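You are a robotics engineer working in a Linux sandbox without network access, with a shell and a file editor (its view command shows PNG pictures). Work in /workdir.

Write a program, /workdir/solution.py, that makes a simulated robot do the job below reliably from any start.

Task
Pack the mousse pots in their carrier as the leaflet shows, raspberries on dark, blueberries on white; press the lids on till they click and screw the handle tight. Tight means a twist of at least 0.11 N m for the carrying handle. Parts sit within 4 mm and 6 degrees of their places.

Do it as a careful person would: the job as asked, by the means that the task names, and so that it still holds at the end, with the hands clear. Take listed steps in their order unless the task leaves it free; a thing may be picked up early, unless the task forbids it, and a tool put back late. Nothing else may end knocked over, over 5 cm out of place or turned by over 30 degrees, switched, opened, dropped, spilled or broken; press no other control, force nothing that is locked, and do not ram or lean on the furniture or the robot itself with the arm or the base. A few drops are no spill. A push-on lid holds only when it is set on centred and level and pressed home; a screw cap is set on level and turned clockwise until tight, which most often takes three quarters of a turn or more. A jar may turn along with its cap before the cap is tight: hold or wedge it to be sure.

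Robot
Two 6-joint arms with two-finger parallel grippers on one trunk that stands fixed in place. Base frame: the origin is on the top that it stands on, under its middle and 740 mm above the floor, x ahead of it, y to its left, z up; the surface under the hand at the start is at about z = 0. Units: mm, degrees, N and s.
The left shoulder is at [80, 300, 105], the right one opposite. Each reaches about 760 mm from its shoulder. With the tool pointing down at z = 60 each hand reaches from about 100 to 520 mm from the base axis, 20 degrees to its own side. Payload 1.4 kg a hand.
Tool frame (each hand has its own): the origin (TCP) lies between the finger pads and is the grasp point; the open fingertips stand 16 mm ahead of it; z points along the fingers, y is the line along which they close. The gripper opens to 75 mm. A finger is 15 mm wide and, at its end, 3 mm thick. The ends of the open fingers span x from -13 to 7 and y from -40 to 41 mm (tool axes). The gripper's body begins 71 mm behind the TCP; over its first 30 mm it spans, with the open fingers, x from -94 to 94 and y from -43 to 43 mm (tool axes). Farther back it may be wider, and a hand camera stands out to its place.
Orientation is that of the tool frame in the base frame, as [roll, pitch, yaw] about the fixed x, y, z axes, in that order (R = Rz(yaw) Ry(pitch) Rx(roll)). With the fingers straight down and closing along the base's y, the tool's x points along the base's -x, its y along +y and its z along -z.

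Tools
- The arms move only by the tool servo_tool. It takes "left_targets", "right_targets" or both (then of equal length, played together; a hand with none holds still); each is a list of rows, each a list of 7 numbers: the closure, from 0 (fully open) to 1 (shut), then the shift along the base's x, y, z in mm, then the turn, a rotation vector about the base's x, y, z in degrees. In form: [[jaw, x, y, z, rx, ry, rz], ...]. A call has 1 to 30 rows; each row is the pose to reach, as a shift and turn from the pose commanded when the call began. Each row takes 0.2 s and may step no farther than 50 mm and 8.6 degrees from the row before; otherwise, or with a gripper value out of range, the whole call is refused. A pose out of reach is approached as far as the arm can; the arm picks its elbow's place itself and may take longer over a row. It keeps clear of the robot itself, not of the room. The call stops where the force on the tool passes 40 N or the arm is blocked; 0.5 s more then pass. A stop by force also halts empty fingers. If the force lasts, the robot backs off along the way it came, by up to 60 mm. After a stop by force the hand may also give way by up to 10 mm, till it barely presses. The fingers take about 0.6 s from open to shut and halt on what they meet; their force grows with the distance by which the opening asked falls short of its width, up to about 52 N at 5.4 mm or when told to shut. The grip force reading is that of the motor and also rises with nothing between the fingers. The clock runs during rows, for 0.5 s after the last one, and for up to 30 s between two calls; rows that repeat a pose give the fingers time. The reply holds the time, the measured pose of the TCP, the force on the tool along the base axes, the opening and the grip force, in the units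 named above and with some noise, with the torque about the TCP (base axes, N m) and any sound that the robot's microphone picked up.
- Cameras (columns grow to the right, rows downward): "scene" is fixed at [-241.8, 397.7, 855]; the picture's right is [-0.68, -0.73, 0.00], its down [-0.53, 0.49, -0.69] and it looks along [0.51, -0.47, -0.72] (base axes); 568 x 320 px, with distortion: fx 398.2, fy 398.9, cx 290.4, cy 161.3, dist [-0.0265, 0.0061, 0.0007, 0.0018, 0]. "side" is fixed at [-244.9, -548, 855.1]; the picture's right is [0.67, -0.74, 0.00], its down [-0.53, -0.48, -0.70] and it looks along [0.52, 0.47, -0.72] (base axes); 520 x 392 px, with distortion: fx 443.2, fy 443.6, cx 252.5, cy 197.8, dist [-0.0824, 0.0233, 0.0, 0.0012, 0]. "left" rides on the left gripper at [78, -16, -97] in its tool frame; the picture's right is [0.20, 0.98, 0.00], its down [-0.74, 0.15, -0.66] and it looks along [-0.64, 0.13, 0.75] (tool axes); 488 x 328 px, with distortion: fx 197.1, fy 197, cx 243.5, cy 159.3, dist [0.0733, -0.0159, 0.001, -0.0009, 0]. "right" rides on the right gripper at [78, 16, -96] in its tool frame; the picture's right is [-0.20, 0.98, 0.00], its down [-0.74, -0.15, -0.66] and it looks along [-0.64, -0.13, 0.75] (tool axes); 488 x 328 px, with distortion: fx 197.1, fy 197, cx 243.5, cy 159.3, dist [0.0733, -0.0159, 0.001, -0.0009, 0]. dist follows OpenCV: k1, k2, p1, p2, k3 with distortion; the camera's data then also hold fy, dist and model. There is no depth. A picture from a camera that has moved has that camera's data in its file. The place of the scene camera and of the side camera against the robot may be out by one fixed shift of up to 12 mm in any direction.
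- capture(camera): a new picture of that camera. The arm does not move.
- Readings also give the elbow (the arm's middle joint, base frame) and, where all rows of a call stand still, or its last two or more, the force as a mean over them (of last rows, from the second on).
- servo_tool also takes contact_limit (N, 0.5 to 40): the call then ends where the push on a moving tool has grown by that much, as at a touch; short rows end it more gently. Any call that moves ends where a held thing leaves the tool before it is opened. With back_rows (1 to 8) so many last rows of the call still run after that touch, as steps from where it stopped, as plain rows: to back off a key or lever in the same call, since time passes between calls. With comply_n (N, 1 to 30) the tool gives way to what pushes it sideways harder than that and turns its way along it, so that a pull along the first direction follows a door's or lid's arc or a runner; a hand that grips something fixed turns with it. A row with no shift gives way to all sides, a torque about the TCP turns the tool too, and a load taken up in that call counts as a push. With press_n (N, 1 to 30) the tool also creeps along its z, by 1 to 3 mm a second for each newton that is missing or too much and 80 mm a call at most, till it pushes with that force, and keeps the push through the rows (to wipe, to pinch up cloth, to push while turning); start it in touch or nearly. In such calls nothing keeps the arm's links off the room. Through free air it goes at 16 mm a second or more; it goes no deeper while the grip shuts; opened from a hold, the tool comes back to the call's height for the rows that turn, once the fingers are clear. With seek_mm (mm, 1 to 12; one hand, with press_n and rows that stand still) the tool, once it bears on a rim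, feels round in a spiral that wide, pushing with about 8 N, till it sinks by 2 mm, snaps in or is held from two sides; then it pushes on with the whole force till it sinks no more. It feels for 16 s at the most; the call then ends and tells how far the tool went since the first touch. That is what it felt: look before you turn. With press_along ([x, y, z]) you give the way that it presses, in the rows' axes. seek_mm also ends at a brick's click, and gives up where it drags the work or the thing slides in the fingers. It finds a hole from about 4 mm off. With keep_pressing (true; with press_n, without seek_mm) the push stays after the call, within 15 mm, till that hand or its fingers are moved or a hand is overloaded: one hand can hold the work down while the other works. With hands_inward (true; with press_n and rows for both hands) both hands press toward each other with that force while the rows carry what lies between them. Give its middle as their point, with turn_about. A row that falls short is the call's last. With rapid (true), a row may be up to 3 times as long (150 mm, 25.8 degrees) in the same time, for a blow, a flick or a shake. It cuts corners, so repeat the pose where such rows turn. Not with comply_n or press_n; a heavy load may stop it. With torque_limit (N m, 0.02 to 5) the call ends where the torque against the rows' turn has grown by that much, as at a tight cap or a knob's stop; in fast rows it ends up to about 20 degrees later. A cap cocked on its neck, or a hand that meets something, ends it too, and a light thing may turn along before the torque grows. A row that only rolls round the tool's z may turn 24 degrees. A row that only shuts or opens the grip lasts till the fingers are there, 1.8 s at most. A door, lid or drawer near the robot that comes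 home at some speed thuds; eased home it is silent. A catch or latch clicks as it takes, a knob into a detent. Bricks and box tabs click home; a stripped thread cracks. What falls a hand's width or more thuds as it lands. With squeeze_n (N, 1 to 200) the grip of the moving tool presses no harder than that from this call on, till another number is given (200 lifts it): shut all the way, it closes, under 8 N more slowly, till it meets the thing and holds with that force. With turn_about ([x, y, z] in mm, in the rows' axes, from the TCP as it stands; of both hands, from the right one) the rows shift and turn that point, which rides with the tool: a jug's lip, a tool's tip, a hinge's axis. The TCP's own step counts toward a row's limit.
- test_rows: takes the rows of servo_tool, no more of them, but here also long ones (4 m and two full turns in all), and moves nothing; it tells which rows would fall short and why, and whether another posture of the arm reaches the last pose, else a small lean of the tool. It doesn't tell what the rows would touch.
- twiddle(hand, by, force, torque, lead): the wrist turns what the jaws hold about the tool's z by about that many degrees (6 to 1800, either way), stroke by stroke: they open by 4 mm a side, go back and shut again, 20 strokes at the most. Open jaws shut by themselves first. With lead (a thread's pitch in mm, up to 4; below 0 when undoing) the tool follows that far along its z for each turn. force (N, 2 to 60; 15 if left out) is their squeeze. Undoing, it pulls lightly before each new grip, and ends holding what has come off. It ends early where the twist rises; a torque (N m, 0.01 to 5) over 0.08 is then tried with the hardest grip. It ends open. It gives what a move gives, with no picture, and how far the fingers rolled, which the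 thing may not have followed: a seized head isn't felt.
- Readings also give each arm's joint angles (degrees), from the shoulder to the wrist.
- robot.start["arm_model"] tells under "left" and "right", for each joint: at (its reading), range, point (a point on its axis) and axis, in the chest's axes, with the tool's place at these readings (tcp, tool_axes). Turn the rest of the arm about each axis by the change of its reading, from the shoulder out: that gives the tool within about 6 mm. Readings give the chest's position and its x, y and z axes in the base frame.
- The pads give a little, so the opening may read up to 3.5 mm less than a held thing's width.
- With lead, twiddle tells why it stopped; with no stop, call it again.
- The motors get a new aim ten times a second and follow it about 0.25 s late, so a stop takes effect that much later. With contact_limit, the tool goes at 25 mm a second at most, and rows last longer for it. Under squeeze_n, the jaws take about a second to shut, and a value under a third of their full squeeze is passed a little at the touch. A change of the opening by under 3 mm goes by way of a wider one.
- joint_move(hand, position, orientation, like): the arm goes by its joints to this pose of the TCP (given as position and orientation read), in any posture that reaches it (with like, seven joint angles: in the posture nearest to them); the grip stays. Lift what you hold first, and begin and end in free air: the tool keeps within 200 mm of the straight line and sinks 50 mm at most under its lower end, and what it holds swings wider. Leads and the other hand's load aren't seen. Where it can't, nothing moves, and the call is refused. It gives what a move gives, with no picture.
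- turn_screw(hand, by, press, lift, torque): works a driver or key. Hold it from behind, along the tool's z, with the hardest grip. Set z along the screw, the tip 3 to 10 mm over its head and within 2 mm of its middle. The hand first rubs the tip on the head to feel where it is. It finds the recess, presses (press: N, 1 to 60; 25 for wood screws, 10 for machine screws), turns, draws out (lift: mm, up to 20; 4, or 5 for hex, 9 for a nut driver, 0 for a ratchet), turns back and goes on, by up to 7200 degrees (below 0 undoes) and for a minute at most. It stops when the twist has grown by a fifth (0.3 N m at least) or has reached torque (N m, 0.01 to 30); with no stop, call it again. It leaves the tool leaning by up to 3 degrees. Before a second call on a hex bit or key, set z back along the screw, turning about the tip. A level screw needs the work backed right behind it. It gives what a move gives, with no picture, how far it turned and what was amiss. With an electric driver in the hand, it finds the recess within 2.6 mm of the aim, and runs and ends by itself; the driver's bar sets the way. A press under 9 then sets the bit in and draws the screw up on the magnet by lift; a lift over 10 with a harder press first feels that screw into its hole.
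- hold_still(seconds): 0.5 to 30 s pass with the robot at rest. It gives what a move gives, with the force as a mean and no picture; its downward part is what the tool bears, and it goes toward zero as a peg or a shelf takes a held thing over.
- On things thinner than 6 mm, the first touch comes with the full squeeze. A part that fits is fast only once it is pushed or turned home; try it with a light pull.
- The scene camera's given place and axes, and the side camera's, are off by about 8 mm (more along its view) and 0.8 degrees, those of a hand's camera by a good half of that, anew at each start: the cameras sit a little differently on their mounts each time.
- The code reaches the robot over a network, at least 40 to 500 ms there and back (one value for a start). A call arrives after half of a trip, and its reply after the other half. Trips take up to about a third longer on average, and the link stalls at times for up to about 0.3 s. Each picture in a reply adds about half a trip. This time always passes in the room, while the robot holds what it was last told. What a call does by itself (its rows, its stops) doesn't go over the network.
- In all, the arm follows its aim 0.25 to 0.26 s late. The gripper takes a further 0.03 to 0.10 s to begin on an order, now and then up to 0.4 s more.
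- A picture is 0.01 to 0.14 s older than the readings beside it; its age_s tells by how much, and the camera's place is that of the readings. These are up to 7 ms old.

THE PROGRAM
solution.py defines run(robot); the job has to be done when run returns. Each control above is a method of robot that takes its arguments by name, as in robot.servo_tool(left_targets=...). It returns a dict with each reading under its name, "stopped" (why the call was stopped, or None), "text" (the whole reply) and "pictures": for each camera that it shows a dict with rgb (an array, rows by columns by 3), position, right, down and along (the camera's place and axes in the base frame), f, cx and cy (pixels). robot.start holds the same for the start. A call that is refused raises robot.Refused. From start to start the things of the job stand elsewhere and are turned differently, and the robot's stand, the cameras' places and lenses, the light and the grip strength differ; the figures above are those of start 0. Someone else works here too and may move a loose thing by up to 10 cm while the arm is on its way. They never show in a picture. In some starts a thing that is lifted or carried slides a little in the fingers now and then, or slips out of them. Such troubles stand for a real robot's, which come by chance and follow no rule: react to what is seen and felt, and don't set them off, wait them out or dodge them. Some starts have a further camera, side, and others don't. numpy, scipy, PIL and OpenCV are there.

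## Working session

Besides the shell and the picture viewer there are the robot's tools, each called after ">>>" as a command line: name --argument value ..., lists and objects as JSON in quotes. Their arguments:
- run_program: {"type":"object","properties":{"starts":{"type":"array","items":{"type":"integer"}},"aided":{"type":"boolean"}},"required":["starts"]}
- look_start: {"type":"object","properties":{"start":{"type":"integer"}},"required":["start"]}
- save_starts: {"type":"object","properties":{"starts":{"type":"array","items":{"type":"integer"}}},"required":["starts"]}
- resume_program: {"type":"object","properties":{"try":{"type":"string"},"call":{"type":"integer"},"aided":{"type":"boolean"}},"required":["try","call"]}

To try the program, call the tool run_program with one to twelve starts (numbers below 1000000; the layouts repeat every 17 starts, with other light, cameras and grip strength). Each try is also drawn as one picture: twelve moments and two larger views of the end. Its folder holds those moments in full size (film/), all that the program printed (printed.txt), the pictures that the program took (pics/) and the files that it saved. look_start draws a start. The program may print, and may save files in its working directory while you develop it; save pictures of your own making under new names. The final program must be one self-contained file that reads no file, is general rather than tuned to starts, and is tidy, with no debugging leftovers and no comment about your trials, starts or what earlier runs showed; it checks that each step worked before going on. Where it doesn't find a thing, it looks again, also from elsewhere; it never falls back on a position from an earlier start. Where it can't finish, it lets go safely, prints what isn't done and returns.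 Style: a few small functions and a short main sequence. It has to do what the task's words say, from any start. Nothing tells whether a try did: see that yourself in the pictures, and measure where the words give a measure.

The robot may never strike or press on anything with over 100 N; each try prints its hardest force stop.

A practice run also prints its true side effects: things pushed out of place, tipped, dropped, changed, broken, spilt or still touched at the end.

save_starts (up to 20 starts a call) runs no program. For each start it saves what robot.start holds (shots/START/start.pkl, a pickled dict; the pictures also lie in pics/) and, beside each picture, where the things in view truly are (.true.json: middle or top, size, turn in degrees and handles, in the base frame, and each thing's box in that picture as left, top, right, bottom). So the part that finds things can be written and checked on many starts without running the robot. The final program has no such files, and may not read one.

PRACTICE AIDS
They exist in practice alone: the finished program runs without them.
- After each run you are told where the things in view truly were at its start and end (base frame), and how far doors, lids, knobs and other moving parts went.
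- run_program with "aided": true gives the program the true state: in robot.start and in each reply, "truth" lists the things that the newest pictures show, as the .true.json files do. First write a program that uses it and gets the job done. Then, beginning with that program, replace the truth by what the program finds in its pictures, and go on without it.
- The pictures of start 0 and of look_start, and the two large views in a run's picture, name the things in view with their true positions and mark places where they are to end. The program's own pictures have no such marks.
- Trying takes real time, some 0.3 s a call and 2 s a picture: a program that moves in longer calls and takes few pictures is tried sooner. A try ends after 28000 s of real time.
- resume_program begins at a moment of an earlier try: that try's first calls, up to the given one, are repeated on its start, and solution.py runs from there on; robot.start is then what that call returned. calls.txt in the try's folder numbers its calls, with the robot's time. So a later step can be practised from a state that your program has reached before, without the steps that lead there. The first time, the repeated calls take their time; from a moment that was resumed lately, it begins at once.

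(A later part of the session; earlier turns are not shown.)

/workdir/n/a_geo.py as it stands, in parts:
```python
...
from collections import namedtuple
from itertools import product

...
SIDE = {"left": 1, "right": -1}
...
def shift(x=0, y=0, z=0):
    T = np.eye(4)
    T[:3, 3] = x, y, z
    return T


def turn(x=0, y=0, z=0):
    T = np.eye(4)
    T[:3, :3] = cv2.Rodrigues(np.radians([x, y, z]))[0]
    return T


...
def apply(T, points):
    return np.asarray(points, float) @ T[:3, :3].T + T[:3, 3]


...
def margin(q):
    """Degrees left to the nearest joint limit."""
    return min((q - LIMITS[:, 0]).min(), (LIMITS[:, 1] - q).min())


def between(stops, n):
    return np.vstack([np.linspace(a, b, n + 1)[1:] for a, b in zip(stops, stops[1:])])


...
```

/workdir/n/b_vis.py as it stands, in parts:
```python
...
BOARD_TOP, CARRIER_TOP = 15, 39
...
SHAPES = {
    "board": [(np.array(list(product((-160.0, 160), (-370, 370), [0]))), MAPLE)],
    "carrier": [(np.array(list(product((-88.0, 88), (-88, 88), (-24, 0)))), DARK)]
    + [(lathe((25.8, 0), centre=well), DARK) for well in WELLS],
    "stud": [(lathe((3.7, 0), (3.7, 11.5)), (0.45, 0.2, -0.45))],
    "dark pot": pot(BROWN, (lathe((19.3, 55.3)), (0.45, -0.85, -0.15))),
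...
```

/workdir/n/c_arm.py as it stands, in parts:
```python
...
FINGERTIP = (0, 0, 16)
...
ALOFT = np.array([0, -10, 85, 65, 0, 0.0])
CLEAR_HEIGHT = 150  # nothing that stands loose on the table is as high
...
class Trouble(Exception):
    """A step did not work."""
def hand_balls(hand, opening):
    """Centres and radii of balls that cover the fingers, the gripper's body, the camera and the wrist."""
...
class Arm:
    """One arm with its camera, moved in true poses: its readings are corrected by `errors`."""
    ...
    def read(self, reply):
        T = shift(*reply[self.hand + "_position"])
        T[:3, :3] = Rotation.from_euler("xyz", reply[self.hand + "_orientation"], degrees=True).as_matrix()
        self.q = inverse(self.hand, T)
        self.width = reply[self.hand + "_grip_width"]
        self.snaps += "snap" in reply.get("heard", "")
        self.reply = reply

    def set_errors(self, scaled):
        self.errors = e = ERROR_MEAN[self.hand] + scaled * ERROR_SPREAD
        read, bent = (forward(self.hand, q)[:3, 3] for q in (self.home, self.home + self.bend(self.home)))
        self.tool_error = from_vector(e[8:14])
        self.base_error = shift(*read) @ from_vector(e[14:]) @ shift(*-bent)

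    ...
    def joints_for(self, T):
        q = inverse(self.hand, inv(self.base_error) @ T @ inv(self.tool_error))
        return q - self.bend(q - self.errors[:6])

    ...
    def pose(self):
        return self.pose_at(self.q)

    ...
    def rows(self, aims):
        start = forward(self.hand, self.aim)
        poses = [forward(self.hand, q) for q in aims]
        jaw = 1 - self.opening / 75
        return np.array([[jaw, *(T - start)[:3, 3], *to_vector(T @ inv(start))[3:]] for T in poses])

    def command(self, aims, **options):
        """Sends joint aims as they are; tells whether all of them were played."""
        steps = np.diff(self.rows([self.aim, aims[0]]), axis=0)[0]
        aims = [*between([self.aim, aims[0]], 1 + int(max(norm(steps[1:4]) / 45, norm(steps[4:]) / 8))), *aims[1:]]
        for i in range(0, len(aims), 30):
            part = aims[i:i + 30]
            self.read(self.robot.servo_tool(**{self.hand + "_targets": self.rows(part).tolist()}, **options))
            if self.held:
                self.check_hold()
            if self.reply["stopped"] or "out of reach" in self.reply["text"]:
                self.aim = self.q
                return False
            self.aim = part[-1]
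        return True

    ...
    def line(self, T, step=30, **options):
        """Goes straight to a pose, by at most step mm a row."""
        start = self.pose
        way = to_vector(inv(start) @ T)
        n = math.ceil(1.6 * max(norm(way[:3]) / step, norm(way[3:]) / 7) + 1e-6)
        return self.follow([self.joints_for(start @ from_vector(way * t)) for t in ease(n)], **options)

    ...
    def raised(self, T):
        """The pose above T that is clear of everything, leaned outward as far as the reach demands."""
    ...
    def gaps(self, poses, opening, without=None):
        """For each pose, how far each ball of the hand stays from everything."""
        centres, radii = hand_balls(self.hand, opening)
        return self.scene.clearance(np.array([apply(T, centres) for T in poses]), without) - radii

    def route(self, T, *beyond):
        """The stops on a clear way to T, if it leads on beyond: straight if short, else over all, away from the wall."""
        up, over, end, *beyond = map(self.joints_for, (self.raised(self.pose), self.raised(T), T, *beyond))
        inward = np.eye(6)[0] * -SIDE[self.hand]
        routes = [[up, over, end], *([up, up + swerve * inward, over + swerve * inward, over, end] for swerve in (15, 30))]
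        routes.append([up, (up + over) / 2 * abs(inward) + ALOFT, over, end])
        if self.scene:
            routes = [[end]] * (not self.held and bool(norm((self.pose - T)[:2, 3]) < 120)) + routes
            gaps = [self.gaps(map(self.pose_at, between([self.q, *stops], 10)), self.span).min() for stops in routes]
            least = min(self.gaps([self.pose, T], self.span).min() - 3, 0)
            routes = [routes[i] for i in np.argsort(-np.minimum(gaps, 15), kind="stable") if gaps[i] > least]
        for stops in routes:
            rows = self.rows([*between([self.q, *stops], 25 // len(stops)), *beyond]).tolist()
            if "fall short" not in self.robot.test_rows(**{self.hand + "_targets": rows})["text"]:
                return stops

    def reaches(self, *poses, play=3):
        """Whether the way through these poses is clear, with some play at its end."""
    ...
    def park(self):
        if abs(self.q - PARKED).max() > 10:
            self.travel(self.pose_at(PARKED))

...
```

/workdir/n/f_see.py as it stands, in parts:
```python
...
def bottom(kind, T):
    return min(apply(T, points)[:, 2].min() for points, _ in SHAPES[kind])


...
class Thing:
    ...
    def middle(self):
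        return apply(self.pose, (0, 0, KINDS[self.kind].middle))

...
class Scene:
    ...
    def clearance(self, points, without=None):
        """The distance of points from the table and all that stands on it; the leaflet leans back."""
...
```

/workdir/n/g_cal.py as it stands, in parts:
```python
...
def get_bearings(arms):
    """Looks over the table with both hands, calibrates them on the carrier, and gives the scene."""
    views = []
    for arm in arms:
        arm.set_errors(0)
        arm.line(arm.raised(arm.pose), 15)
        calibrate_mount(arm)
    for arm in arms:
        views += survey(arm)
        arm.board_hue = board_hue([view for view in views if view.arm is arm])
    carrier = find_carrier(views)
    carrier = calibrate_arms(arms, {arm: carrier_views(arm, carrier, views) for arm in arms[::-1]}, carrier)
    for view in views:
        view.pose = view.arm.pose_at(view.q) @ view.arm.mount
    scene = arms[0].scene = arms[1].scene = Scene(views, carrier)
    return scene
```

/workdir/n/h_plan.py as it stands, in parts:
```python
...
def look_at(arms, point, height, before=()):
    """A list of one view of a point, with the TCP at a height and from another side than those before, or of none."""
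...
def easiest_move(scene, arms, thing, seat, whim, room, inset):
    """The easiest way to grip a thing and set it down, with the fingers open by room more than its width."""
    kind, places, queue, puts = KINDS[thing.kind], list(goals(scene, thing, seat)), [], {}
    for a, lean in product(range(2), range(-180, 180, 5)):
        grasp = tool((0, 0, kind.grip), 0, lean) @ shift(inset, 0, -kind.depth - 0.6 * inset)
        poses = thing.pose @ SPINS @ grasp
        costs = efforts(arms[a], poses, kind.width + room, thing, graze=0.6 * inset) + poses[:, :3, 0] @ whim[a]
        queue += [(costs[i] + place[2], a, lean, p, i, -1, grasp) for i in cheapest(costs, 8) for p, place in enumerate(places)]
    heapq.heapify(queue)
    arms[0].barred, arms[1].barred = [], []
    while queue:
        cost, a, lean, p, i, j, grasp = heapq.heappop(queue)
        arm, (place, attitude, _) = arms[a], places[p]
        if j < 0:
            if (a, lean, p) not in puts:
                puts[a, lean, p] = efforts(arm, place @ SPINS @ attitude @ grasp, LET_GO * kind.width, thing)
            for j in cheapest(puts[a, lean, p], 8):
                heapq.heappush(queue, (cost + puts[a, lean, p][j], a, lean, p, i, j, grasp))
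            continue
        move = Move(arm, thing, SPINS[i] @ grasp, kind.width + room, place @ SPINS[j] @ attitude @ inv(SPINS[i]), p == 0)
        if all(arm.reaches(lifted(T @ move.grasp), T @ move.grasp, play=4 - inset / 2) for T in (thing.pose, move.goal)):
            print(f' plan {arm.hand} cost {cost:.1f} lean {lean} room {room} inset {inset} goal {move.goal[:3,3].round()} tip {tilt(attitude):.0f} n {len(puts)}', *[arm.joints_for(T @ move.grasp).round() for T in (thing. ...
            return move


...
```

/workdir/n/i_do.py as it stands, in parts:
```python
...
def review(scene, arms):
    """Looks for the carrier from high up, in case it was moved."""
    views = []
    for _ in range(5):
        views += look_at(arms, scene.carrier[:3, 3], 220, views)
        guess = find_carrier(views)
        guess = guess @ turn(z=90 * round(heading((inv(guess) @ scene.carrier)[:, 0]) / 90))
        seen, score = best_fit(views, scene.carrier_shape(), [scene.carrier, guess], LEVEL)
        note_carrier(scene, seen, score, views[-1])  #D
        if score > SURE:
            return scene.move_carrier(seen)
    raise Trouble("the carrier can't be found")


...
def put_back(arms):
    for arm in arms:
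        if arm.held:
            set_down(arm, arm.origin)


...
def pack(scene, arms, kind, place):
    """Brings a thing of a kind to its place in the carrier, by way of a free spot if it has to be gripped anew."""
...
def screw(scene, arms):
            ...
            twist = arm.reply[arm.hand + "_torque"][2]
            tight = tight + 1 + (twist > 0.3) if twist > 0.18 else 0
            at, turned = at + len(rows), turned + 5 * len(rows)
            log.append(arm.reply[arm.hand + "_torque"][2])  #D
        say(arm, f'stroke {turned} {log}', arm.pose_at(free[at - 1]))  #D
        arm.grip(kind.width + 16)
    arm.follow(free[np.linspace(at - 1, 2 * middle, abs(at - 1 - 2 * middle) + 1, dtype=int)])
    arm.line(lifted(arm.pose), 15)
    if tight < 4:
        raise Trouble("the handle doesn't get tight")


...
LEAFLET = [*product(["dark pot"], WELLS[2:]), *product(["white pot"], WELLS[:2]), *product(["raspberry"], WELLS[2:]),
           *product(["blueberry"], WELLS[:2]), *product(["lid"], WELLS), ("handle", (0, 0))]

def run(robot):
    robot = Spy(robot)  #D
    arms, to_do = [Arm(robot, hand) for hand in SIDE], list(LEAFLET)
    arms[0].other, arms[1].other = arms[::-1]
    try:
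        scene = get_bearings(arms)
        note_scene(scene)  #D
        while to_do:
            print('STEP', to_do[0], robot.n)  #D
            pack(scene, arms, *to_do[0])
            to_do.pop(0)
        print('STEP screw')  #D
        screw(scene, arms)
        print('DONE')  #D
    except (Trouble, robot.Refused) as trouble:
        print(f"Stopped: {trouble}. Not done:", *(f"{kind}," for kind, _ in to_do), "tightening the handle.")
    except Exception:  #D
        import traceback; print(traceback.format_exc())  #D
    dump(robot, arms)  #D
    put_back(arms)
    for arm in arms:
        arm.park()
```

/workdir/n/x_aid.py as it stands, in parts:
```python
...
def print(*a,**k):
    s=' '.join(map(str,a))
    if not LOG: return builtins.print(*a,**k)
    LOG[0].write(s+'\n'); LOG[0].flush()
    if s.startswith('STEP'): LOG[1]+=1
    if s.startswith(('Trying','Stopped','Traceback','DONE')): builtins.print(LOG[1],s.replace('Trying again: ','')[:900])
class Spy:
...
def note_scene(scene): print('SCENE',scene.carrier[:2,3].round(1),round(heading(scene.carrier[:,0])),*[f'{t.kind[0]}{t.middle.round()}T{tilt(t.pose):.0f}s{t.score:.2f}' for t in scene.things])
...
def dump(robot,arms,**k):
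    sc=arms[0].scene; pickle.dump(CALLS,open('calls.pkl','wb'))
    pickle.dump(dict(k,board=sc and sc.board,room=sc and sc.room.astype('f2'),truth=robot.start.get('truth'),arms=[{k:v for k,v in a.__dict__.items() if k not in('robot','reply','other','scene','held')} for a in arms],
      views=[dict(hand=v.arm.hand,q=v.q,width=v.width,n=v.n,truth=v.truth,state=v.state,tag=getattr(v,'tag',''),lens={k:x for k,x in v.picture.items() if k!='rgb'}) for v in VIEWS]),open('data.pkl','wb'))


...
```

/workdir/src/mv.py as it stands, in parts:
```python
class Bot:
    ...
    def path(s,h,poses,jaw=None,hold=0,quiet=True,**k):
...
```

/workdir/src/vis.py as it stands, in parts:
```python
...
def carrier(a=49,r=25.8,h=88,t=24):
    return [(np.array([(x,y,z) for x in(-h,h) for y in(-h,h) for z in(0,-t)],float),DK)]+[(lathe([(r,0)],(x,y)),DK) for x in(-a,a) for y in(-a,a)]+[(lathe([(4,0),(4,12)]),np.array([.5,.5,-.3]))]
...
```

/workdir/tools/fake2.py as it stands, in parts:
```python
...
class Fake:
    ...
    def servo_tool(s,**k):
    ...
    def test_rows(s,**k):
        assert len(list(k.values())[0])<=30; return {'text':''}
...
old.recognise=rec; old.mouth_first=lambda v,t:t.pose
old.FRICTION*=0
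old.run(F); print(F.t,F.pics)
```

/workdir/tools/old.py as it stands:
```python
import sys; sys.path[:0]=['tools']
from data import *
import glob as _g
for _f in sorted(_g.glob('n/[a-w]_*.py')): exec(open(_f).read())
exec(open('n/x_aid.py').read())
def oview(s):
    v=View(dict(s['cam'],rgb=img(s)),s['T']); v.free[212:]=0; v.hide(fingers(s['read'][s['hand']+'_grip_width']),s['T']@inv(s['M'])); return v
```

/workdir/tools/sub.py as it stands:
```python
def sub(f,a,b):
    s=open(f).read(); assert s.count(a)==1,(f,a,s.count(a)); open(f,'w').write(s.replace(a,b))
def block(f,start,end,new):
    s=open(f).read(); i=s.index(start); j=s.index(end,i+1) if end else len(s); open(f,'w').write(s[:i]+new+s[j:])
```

```bash
cd /workdir && export OMP_NUM_THREADS=1 OPENBLAS_NUM_THREADS=1 && cat > /tmp/e.py <<'EOF'
import sys; sys.path[:0]=['tools']
from sub import *
sub('n/c_arm.py','''            self.read(self.robot.servo_tool(**{self.hand + "_targets": self.rows(part).tolist()}, **options))
''','''            self.read(self.send(self.robot.servo_tool, part, **options))
''')
sub('n/c_arm.py','''    def command(self, aims, **options):
''','''    def send(self, control, aims, **options):
        try:
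            return control(**{self.hand + "_targets": self.rows(aims).tolist()}, **options)
        except self.robot.Refused as refusal:
            raise Trouble(f"the robot refuses a move ({refusal})")

    def command(self, aims, **options):
''')
sub('n/c_arm.py','''            rows = self.rows([*between([self.q, *stops], 25 // len(stops)), *beyond]).tolist()
            if "fall short" not in self.robot.test_rows(**{self.hand + "_targets": rows})["text"]:
''','''            aims = [*between([self.q, *stops], 25 // len(stops)), *beyond]
            if "fall short" not in self.send(self.robot.test_rows, aims)["text"]:
''')
sub('n/h_plan.py','''graze=0.6 * inset)''','''graze=graze)''')
sub('n/h_plan.py','''    for a, lean in product(range(2), range(-180, 180, 5)):
''','''    graze = 0.6 * inset * (thing.middle[2] < CARRIER_TOP + 20)
    for a, lean in product(range(2), range(-180, 180, 5)):
''')
sub('n/i_do.py','''        views += look_at(arms, scene.carrier[:3, 3], 220, views)
        guess''','''        views += look_at(arms, scene.carrier[:3, 3], 220, views)
        if not views:
            break
        guess''')
sub('n/i_do.py','''    if tight < 4:
        raise Trouble("the handle doesn't get tight")''','''    if tight < 4:
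        raise Trouble("the handle doesn't get tight")''')
block('n/i_do.py','def run(robot):',None,'''def retry(step, *arguments):
    for _ in range(2):
        try:
            return step(*arguments)
        except Trouble as trouble:
            print(f"Trying again: {trouble}.")
    return step(*arguments)


def stand_back(arms):
    put_back(arms)
    for arm in arms:
        arm.park()


def run(robot):
    robot = Spy(robot)  #D
    arms, to_do = [Arm(robot, hand) for hand in SIDE], list(LEAFLET)
    arms[0].other, arms[1].other = arms[::-1]
    try:
        scene = retry(get_bearings, arms)
        note_scene(scene)  #D
        while to_do:
            print('STEP', to_do[0], robot.n)  #D
            pack(scene, arms, *to_do[0])
            to_do.pop(0)
        print('STEP screw')  #D
        retry(screw, scene, arms)
        print('DONE')  #D
    except Trouble as trouble:
        print(f"Stopped: {trouble}. Not done:", *(f"{kind}," for kind, _ in to_do), "tightening the handle.")
    except Exception:  #D
        import traceback; print(traceback.format_exc())  #D
    dump(robot, arms)  #D
    try:
        retry(stand_back, arms)
    except Trouble as trouble:
        print(f"The arms stay where they are: {trouble}.")
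''')
sub('n/g_cal.py','''        arm.set_errors(0)
        arm.line(arm.raised(arm.pose), 15)
''','''        arm.set_errors(0)
        if arm.pose[2, 3] < CLEAR_HEIGHT:
            arm.line(arm.raised(arm.pose), 15)
''')
EOF
python3 /tmp/e.py && ./mk && time python3 tools/fake2.py 7 2>&1 | tail -5
```

```text
6 Traceback (most recent call last):
  File "<string>", line 303, in run
  File "<string>", line 200, in pack
ValueError: max() iterable argument is empty

real	0m9.090s
user	0m8.958s
sys	0m0.107s
```

```bash
cd /workdir && export OMP_NUM_THREADS=1 OPENBLAS_NUM_THREADS=1 && (time python3 tools/fake2.py 0 2>&1 | tail -5) & (cd /workdir; export OMP_NUM_THREADS=1 OPENBLAS_NUM_THREADS=1; sleep 1; python3 tools/fake2.py 13 2>&1 | tail -5); wait
```

```text
3 the left arm finds no clear way.
3 the left arm finds no clear way.
3 Stopped: a white pot could not be packed. Not done: white pot, white pot, raspberry, raspberry, blueberry, blueberry, lid, lid, lid, lid, handle, tightening the handle.
3 the left arm finds no clear way.
3 the left arm finds no clear way.
  File "<string>", line 67, in review
  File "<string>", line 83, in find_carrier
  File "<string>", line 63, in likeness
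TypeError: unsupported operand type(s) for -: 'float' and 'NoneType'

real	0m9.415s
user	0m9.278s
sys	0m0.115s
```

```bash
cd /workdir && export OMP_NUM_THREADS=1 OPENBLAS_NUM_THREADS=1 && python3 tools/fake2.py 0 2>&1 | head -3; grep -n "" log.txt | grep -v "carrier s\|local s" | sed -n '1,200p' | awk '/STEP/{n++} n==3' | head -30 | cut -c1-220;  python3 tools/fake2.py 13 2>&1 | head -3; tail -22 log.txt | cut -c1-220
```

```text
3 the left arm finds no clear way.
3 the left arm finds no clear way.
3 the left arm finds no clear way.
48:STEP ('white pot', (49, 49)) 73
49:  v12 seen [115. 149.  26.] T88.0 s0.90 
50:  v13 seen [115. 149.  26.] T88.0 s0.90 
51:  v14 seen [115. 149.  26.] T88.0 s0.90 
52:  v15 seen [115. 149.  26.] T88.0 s0.90 
53:  v16 seen [115. 149.  26.] T88.0 s0.90 
54: plan left cost 8.7 lean 55 room 22 inset 0 goal [284. -89.  23.] tip 0 n 67 [-120.   -5.  146.   57.   28.   55.] [-59.   8. 125.  -8.  -4.   2.]
55:  v17 hover [115. 149.  26.] T88.0 s0.90 
56:  #112 t0 entry [-0. -0.  0. -0.  0. -0.] F [0.3, 0.0, -0.2] w 74.0 snaps 3
57:  ! #113 
58:  #113 t0 round [-0. -0.  0. -0.  0. -0.] F [0.3, 0.0, -0.2] w 74.0 snaps 4
59:  #114 t0 grip [-0. -0.  0. -0.  0. -0.] F [0.3, 0.0, -0.2] w 52 snaps 4
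60:  v18 gripped [115. 149.  26.] T88.0 s0.90 
61:Trying again: the left arm finds no clear way.
62:  #119 t0 entry [-0. -0.  0. -0.  0. -0.] F [0.3, 0.0, -0.2] w 52 snaps 4
63:  ! #120 
64:  #120 t0 set [-0. -0.  0. -0.  0. -0.] F [0.3, 0.0, -0.2] w 52 snaps 5
65:Trying again: the left arm finds no clear way.
66:Trying again: the left arm finds no clear way.
67:Trying again: the left arm finds no clear way.
68:Trying again: the left arm finds no clear way.
69:Trying again: the left arm finds no clear way.
70:Trying again: the left arm finds no clear way.
71:Trying again: the left arm finds no clear way.
72:Trying again: the left arm finds no clear way.
73:Trying again: the left arm finds no clear way.
74:Trying again: the left arm finds no clear way.
75:Trying again: the left arm finds no clear way.
76:Stopped: a white pot could not be packed. Not done: white pot, white pot, raspberry, raspberry, blueberry, blueberry, lid, lid, lid, lid, handle, tightening the handle.
77:Trying again: the left arm finds no clear way.
13 a pose is beyond the right arm's reach.
13 Traceback (most recent call last):
  File "<string>", line 303, in run
  ! #622 
  #622 t0 round [-0.  0.  0. -0. -0. -0.] F [-0.5, 0.2, 0.9] w 56.5 snaps 25
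  #623 t0 grip [-0.  0.  0. -0. -0. -0.] F [-0.5, 0.2, 0.9] w 34.5 snaps 25
  v102 gripped [ 291. -469.   72.] T0.0 s0.90 
    carrier s0.90 [0. 0. 0. 0.] | err 
    local s0.90 [395. -89.  43.] [0. 0. 0.]
  v104 held 0.90/0.90 [  0.  -0.   0.  -0. -16.  -0.] [405.3 -82.1 146.8] T16.0 s0.90 
    carrier s0.90 [0. 0. 0. 0.] | err 
    local s0.90 [395. -89.  43.] [0. 0. 0.]
Trying again: a pose is beyond the right arm's reach.
  #639 t0 entry [-0.  0.  0. -0. -0. -0.] F [-0.5, 0.2, 0.9] w 34.5 snaps 25
  ! #640 
  #640 t0 set [-0.  0.  0. -0. -0. -0.] F [-0.5, 0.2, 0.9] w 34.5 snaps 26
Traceback (most recent call last):
  File "<string>", line 303, in run
  File "<string>", line 206, in pack
  File "<string>", line 67, in review
  File "<string>", line 83, in find_carrier
  File "<string>", line 63, in likeness
TypeError: unsupported operand type(s) for -: 'float' and 'NoneType'

804.799999999998 106
```

```bash
cd /workdir && export OMP_NUM_THREADS=1 OPENBLAS_NUM_THREADS=1 && sed 's/^old.run(F).*//' tools/fake2.py > /tmp/f3.py && cat >> /tmp/f3.py <<'EOF'
_t=Arm.travel
def travel(self,T):
    if not self.route(T):
        up, over, end = map(self.joints_for, (self.raised(self.pose), self.raised(T), T))
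        builtins.print('q',self.q.round(),up.round(),over.round(),end.round(), self.pose[:3,3], self.raised(self.pose)[:3,3],T[:3,3])
        inward = np.eye(6)[0] * -SIDE[self.hand]
        routes = [[up, over, end], *([up, up + swerve * inward, over + swerve * inward, over, end] for swerve in (15, 30))]
        routes.append([up, (up + over) / 2 * abs(inward) + ALOFT, over, end])
        for stops in routes:
            P=list(map(self.pose_at, between([self.q, *stops], 10)))
            g=self.gaps(P, self.span); builtins.print(g.min(1).round()); i=g.min(1).argmin(); c,r=hand_balls(self.hand,self.span); j=g[i].argmin(); builtins.print(c[j],r[j],apply(P[i],c[j]))
        builtins.print(self.gaps([self.pose, T], self.span).min(1))
        sys.exit()
    _t(self,T)
Arm.travel=travel
old.run(F)
EOF
python3 /tmp/f3.py 0
```

```text
q [-119.  -11.  139.   70.   28.   55.] [-119.  -11.  139.   70.   28.   55.] [-59.   1. 102.  22.  -4.   2.] [-59.   1. 102.  22.  -4.   2.] [100.01 148.74  71.53] [100.01 148.74  71.53] [284.25 -89.04 194.  ]
[  2.   2.   2.   2.   2.   2.   2.   2.   2.   2. -18. -16. -13. -22. -35. -25.  11.  35.  70.  85.  85.  85.  85.  85.  85.  85.  85.  85.  85.  85.]
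[-84. -66. -74.] 14.0 [  7.92  -5.14 142.61]
[  2.   2.   2.   2.   2.   2.   2.   2.   2.   2.   1.   0.  -1.  -2.  -2.  -2.  -2.  -0.   3.   6.   7. -20. -49. -47. -53. -53. -49. -14.  26.  66.  73.  80.  80.  80.  79.  80.  80.  82.  83.
  85.  85.  85.  85.  85.  85.  85.  85.  85.  85.  85.]
[ -44.    0. -170.] 50.0 [ 18.37  20.23 259.85]
[  2.   2.   2.   2.   2.   2.   2.   2.   2.   2.   0.  -2.  -2.  -0.   6.   6.   6.   6.   6.   6.  27.  16. -10. -37. -37. -36. -47. -73. -41.  -5.  10.  26.  42.  53.  66.  80.  80.  80.  82.
  85.  85.  85.  85.  85.  85.  85.  85.  85.  85.  85.]
[ -44.    0. -170.] 50.0 [ -1.09  -6.55 290.63]
[  2.   2.   2.   2.   2.   2.   2.   2.   2.   2. -12. -33. -31. -32. -36. -43. -35. -35. -43. -56. -59. -37. -14.   8.  31.  54.  76.  98.  95.  85.  85.  85.  85.  85.  85.  85.  85.  85.  85.
  85.]
[ -44.  -66. -100.] 40.0 [ 10.85  -2.58 367.61]
[ 2.23 85.22]
```

```bash
cd /workdir && export OMP_NUM_THREADS=1 OPENBLAS_NUM_THREADS=1 && cat > /tmp/e.py <<'EOF'
import sys; sys.path[:0]=['tools']
from sub import *
block('n/c_arm.py','    def raised(self, T):','    def reaches(','''    def raised(self, T):
        """The pose above T that is clear of everything, leaned and moved outward as far as the reach demands."""
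        low = apply(T, FINGERTIP)
        if self.held:
            low[2] = min(low[2], bottom(self.held.kind, T @ self.in_hand))
        up = shift(z=max(0, CLEAR_HEIGHT - low[2], CLEAR_HEIGHT + 25 - T[2, 3]))
        outward = shift(*low) @ turn(z=self.joints_for(T)[0])
        for lean, out in sorted(product(range(0, 75, 2), range(0, 121, 20)), key=sum):
            high = up @ outward @ shift(out) @ turn(y=-lean) @ inv(outward) @ T
            if margin(self.joints_for(high)) > 2:
                return high
        return T

    def gaps(self, poses, opening, without=None):
        """For each pose, how far each ball of the hand and each point of its load stays from everything."""
        centres, radii = hand_balls(self.hand, opening)
        if self.held:
            load = np.vstack([apply(self.in_hand, points[::8]) for points, _ in SHAPES[self.held.kind]])
            centres, radii, without = np.vstack([centres, load]), np.r_[radii, np.full(len(load), 3)], self.held
        return self.scene.clearance(np.array([apply(T, centres) for T in poses]), without) - radii

    def route(self, T, *beyond):
        """The stops on a clear way to T, if it leads on beyond: straight if short, else over all and round what is tall."""
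        up, over, end, *beyond = map(self.joints_for, (self.raised(self.pose), self.raised(T), T, *beyond))
        inward = -SIDE[self.hand]
        detours = [[], [(over[0], up)], [(up[0], over)], [((up[0] + over[0]) / 2, ALOFT)], [(0, up), (0, ALOFT), (0, over)]]
        detours += [[(q[0] + swerve * inward, q) for q in (up, over)] for swerve in (15, 30)]
        routes = [[up, *(np.r_[facing, q[1:]] for facing, q in detour), over, end] for detour in detours]
        if self.scene:
            routes = [[end]] * (not self.held and bool(norm((self.pose - T)[:2, 3]) < 120)) + routes
            gaps = [self.gaps(map(self.pose_at, between([self.q, *stops], 10)), self.span).min() for stops in routes]
            least = min(self.gaps([self.pose, T], self.span).min() - 3, 0)
            routes = [routes[i] for i in np.argsort(-np.minimum(gaps, 15), kind="stable") if gaps[i] > least]
        for stops in routes:
            aims = [*between([self.q, *stops], 25 // len(stops)), *beyond]
            if "fall short" not in self.send(self.robot.test_rows, aims)["text"]:
                return stops

''')
EOF
python3 /tmp/e.py && ./mk && sed -i 's/^old.FRICTION\*=0/old.FRICTION*=0; old.review=lambda s,a:None; old.check_grip=lambda v:None; os.makedirs(f"\/tmp\/fk{n}",exist_ok=True); os.chdir(f"\/tmp\/fk{n}")\nfor k in KINDS:\n    if sum(t.kind==k for t in sc.things)<KINDS[k].count: t=Thing(k); t.pose=shift(*free_spots(sc)[0][0]); t.score=1; sc.things.insert(0,t)/; s/^import sys;/import sys,os;/' tools/fake2.py && seq 0 16 | xargs -P2 -I{} sh -c 'echo L{} $(python3 tools/fake2.py {} 2>&1 | tail -4 | cut -c1-100)'
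```

```text
L0 14 the handle doesn't get tight. 14 the handle doesn't get tight. 14 Stopped: the handle doesn't get tight. Not done: tightening the handle.
L1 14 the handle doesn't get tight. 14 the handle doesn't get tight. 14 Stopped: the handle doesn't get tight. Not done: tightening the handle.
L3 14 the handle doesn't get tight. 14 the handle doesn't get tight. 14 Stopped: the handle doesn't get tight. Not done: tightening the handle.
L2 14 the handle doesn't get tight. 14 the handle doesn't get tight. 14 Stopped: the handle doesn't get tight. Not done: tightening the handle.
L4 14 the handle doesn't get tight. 14 the handle doesn't get tight. 14 Stopped: the handle doesn't get tight. Not done: tightening the handle.
L5 14 the handle doesn't get tight. 14 the handle doesn't get tight. 14 Stopped: the handle doesn't get tight. Not done: tightening the handle.
L6 14 the handle doesn't get tight. 14 the handle doesn't get tight. 14 Stopped: the handle doesn't get tight. Not done: tightening the handle.
L7 14 the handle doesn't get tight. 14 the handle doesn't get tight. 14 Stopped: the handle doesn't get tight. Not done: tightening the handle.
L8 14 the handle doesn't get tight. 14 the handle doesn't get tight. 14 Stopped: the handle doesn't get tight. Not done: tightening the handle.
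L10 1 the right arm finds no clear way. 1 Stopped: a dark pot could not be packed. Not done: dark pot, dark pot, white pot, white pot, raspb 1 the right arm finds no clear way. 1 the right arm finds no clear way.
L9 14 the handle doesn't get tight. 14 the handle doesn't get tight. 14 Stopped: the handle doesn't get tight. Not done: tightening the handle.
L11 14 the handle doesn't get tight. 14 the handle doesn't get tight. 14 Stopped: the handle doesn't get tight. Not done: tightening the handle.
L12 14 the handle doesn't get tight. 14 the handle doesn't get tight. 14 Stopped: the handle doesn't get tight. Not done: tightening the handle.
L13 14 the handle doesn't get tight. 14 the handle doesn't get tight. 14 Stopped: the handle doesn't get tight. Not done: tightening the handle.
L14 14 the handle doesn't get tight. 14 the handle doesn't get tight. 14 Stopped: the handle doesn't get tight. Not done: tightening the handle.
L15 14 the handle doesn't get tight. 14 the handle doesn't get tight. 14 Stopped: the handle doesn't get tight. Not done: tightening the handle.
L16 14 the handle doesn't get tight. 14 the handle doesn't get tight. 14 Stopped: the handle doesn't get tight. Not done: tightening the handle.
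```

```bash
cd /workdir && export OMP_NUM_THREADS=1 OPENBLAS_NUM_THREADS=1 && sed 's/^old.run(F).*//' tools/fake2.py > tools/fake3.py && cat >> tools/fake3.py <<'EOF'
_t=Arm.travel
def travel(self,T):
    if not self.route(T):
        up, over, end = map(self.joints_for, (self.raised(self.pose), self.raised(T), T))
        builtins.print('q',self.q.round(),up.round(),over.round(),end.round(), self.pose[:3,3], self.raised(self.pose)[:3,3],T[:3,3])
        inward = -SIDE[self.hand]
        detours = [[], [(over[0], up)], [(up[0], over)], [((up[0] + over[0]) / 2, ALOFT)], [(0, up), (0, ALOFT), (0, over)]]
        detours += [[(q[0] + swerve * inward, q) for q in (up, over)] for swerve in (15, 30)]
        routes = [[up, *(np.r_[facing, q[1:]] for facing, q in detour), over, end] for detour in detours]
        for stops in routes:
            P=list(map(self.pose_at, between([self.q, *stops], 10)))
            g=self.gaps(P, self.span); builtins.print(g.min(1).round().astype(int)[:30]); i=g.min(1).argmin(); c,r=hand_balls(self.hand,self.span); j=g[i].argmin(); builtins.print(*((c[j],r[j],apply(P[i],c[j])) if j<len(c) else ['load']))
        builtins.print(self.gaps([self.pose, T], self.span).min(1))
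        sys.exit()
    _t(self,T)
Arm.travel=travel
old.run(F)
EOF
python3 tools/fake3.py 10; grep plan /tmp/fk10/log.txt
```

```text
q [ 89.  31.  78.  81. -32.  90.] [ 88.  17.  73.  86. -32.  90.] [ 1. 21. 87. 84. 52. 62.] [ 1. 22. 86. 86. 52. 62.] [119.24  64.32  70.87] [119.09  57.89 176.08] [ 372.57 -139.83  194.  ]
[31 29 26 23 19 15 11  7  3 -1 25 47 67 58 56 60 68 54 54 83 83 82 82 81 81 80 80 79 79 78]
[ -44.    0. -170.] 50.0 [ 63.37  47.83 342.32]
[ 31  29  26  23  19  15  11   7   3  -1  40  80 110 111  96  72  75  99  93 104  84  68  61  72  80  67  69  80  82  83]
[ -44.    0. -170.] 50.0 [ 63.37  47.83 342.32]
[ 31  29  26  23  19  15  11   7   3  -1   0  -7 -11 -16 -31 -32 -33 -30 -31 -32 -30 -10  25  70 107 107 105  69  55  83]
[  0. -44. -74.] 14.0 [  0.49 -10.85 220.14]
[ 31  29  26  23  19  15  11   7   3  -1   3  -3   2  18  40  65  93 122 136 148 164 169 151 135 122 113 108 103  87  83]
[ 78.  16. -97.] 28.0 [ 38.59  38.85 242.26]
[ 31  29  26  23  19  15  11   7   3  -1  41  81 110 111  94  72  76 101  94 104 111 118 126 135 145 155 167 179 191 195]
[ -44.    0. -170.] 50.0 [ 63.37  47.83 342.32]
[ 31  29  26  23  19  15  11   7   3  -1  -8 -14 -21 -26 -31 -34 -37 -37 -36 -42 -26  -2  11  34  67  75  70  78  90  60]
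[ -44.  -66. -100.] 40.0 [ 24.4  -13.7  278.16]
[ 31  29  26  23  19  15  11   7   3  -1 -14 -26 -34 -37 -42 -52 -51 -40 -33 -33 -46 -40 -24 -10   2  29  68 101 100 107]
[ -44.  -66. -100.] 40.0 [  9.46 -15.81 277.98]
[31.59 78.  ]
 plan right cost 13.4 lean -55 room 22 inset 0 goal [ 380. -140.   23.] tip 0 n 439 [ 89.  31.  88.  71. -32.  90.] [ 1. 37. 95. 71. 52. 62.]
```

```bash
cd /workdir && export OMP_NUM_THREADS=1 OPENBLAS_NUM_THREADS=1 && cat > /tmp/e.py <<'EOF'
import sys; sys.path[:0]=['tools']
from sub import *
block('n/c_arm.py','        for lean, out in sorted(','    def gaps(','''        highs = (up @ outward @ shift(out) @ turn(y=-lean) @ inv(outward) @ T
                 for lean, out in sorted(product(range(0, 75, 2), range(0, 121, 20)), key=sum))
        highs = [*islice((high for high in highs if margin(self.joints_for(high)) > 2), 10)] or [T]
        return highs[np.minimum(self.gaps(highs, self.span).min(1), 10).argmax() if self.scene else 0]

''')
sub('n/a_geo.py','import product','import islice, product')
sub('n/c_arm.py','''min() - 3, 0)
''','''min() - 3, 0 if beyond else -8)
''')
EOF
python3 /tmp/e.py && ./mk && for i in 10 0 2 9; do echo $i; done | xargs -P2 -I{} sh -c 'echo L{} $(python3 tools/fake2.py {} 2>&1 | grep -v tight | tail -4 | cut -c1-100)'
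```

```text
L0
L10
L2
L9
```

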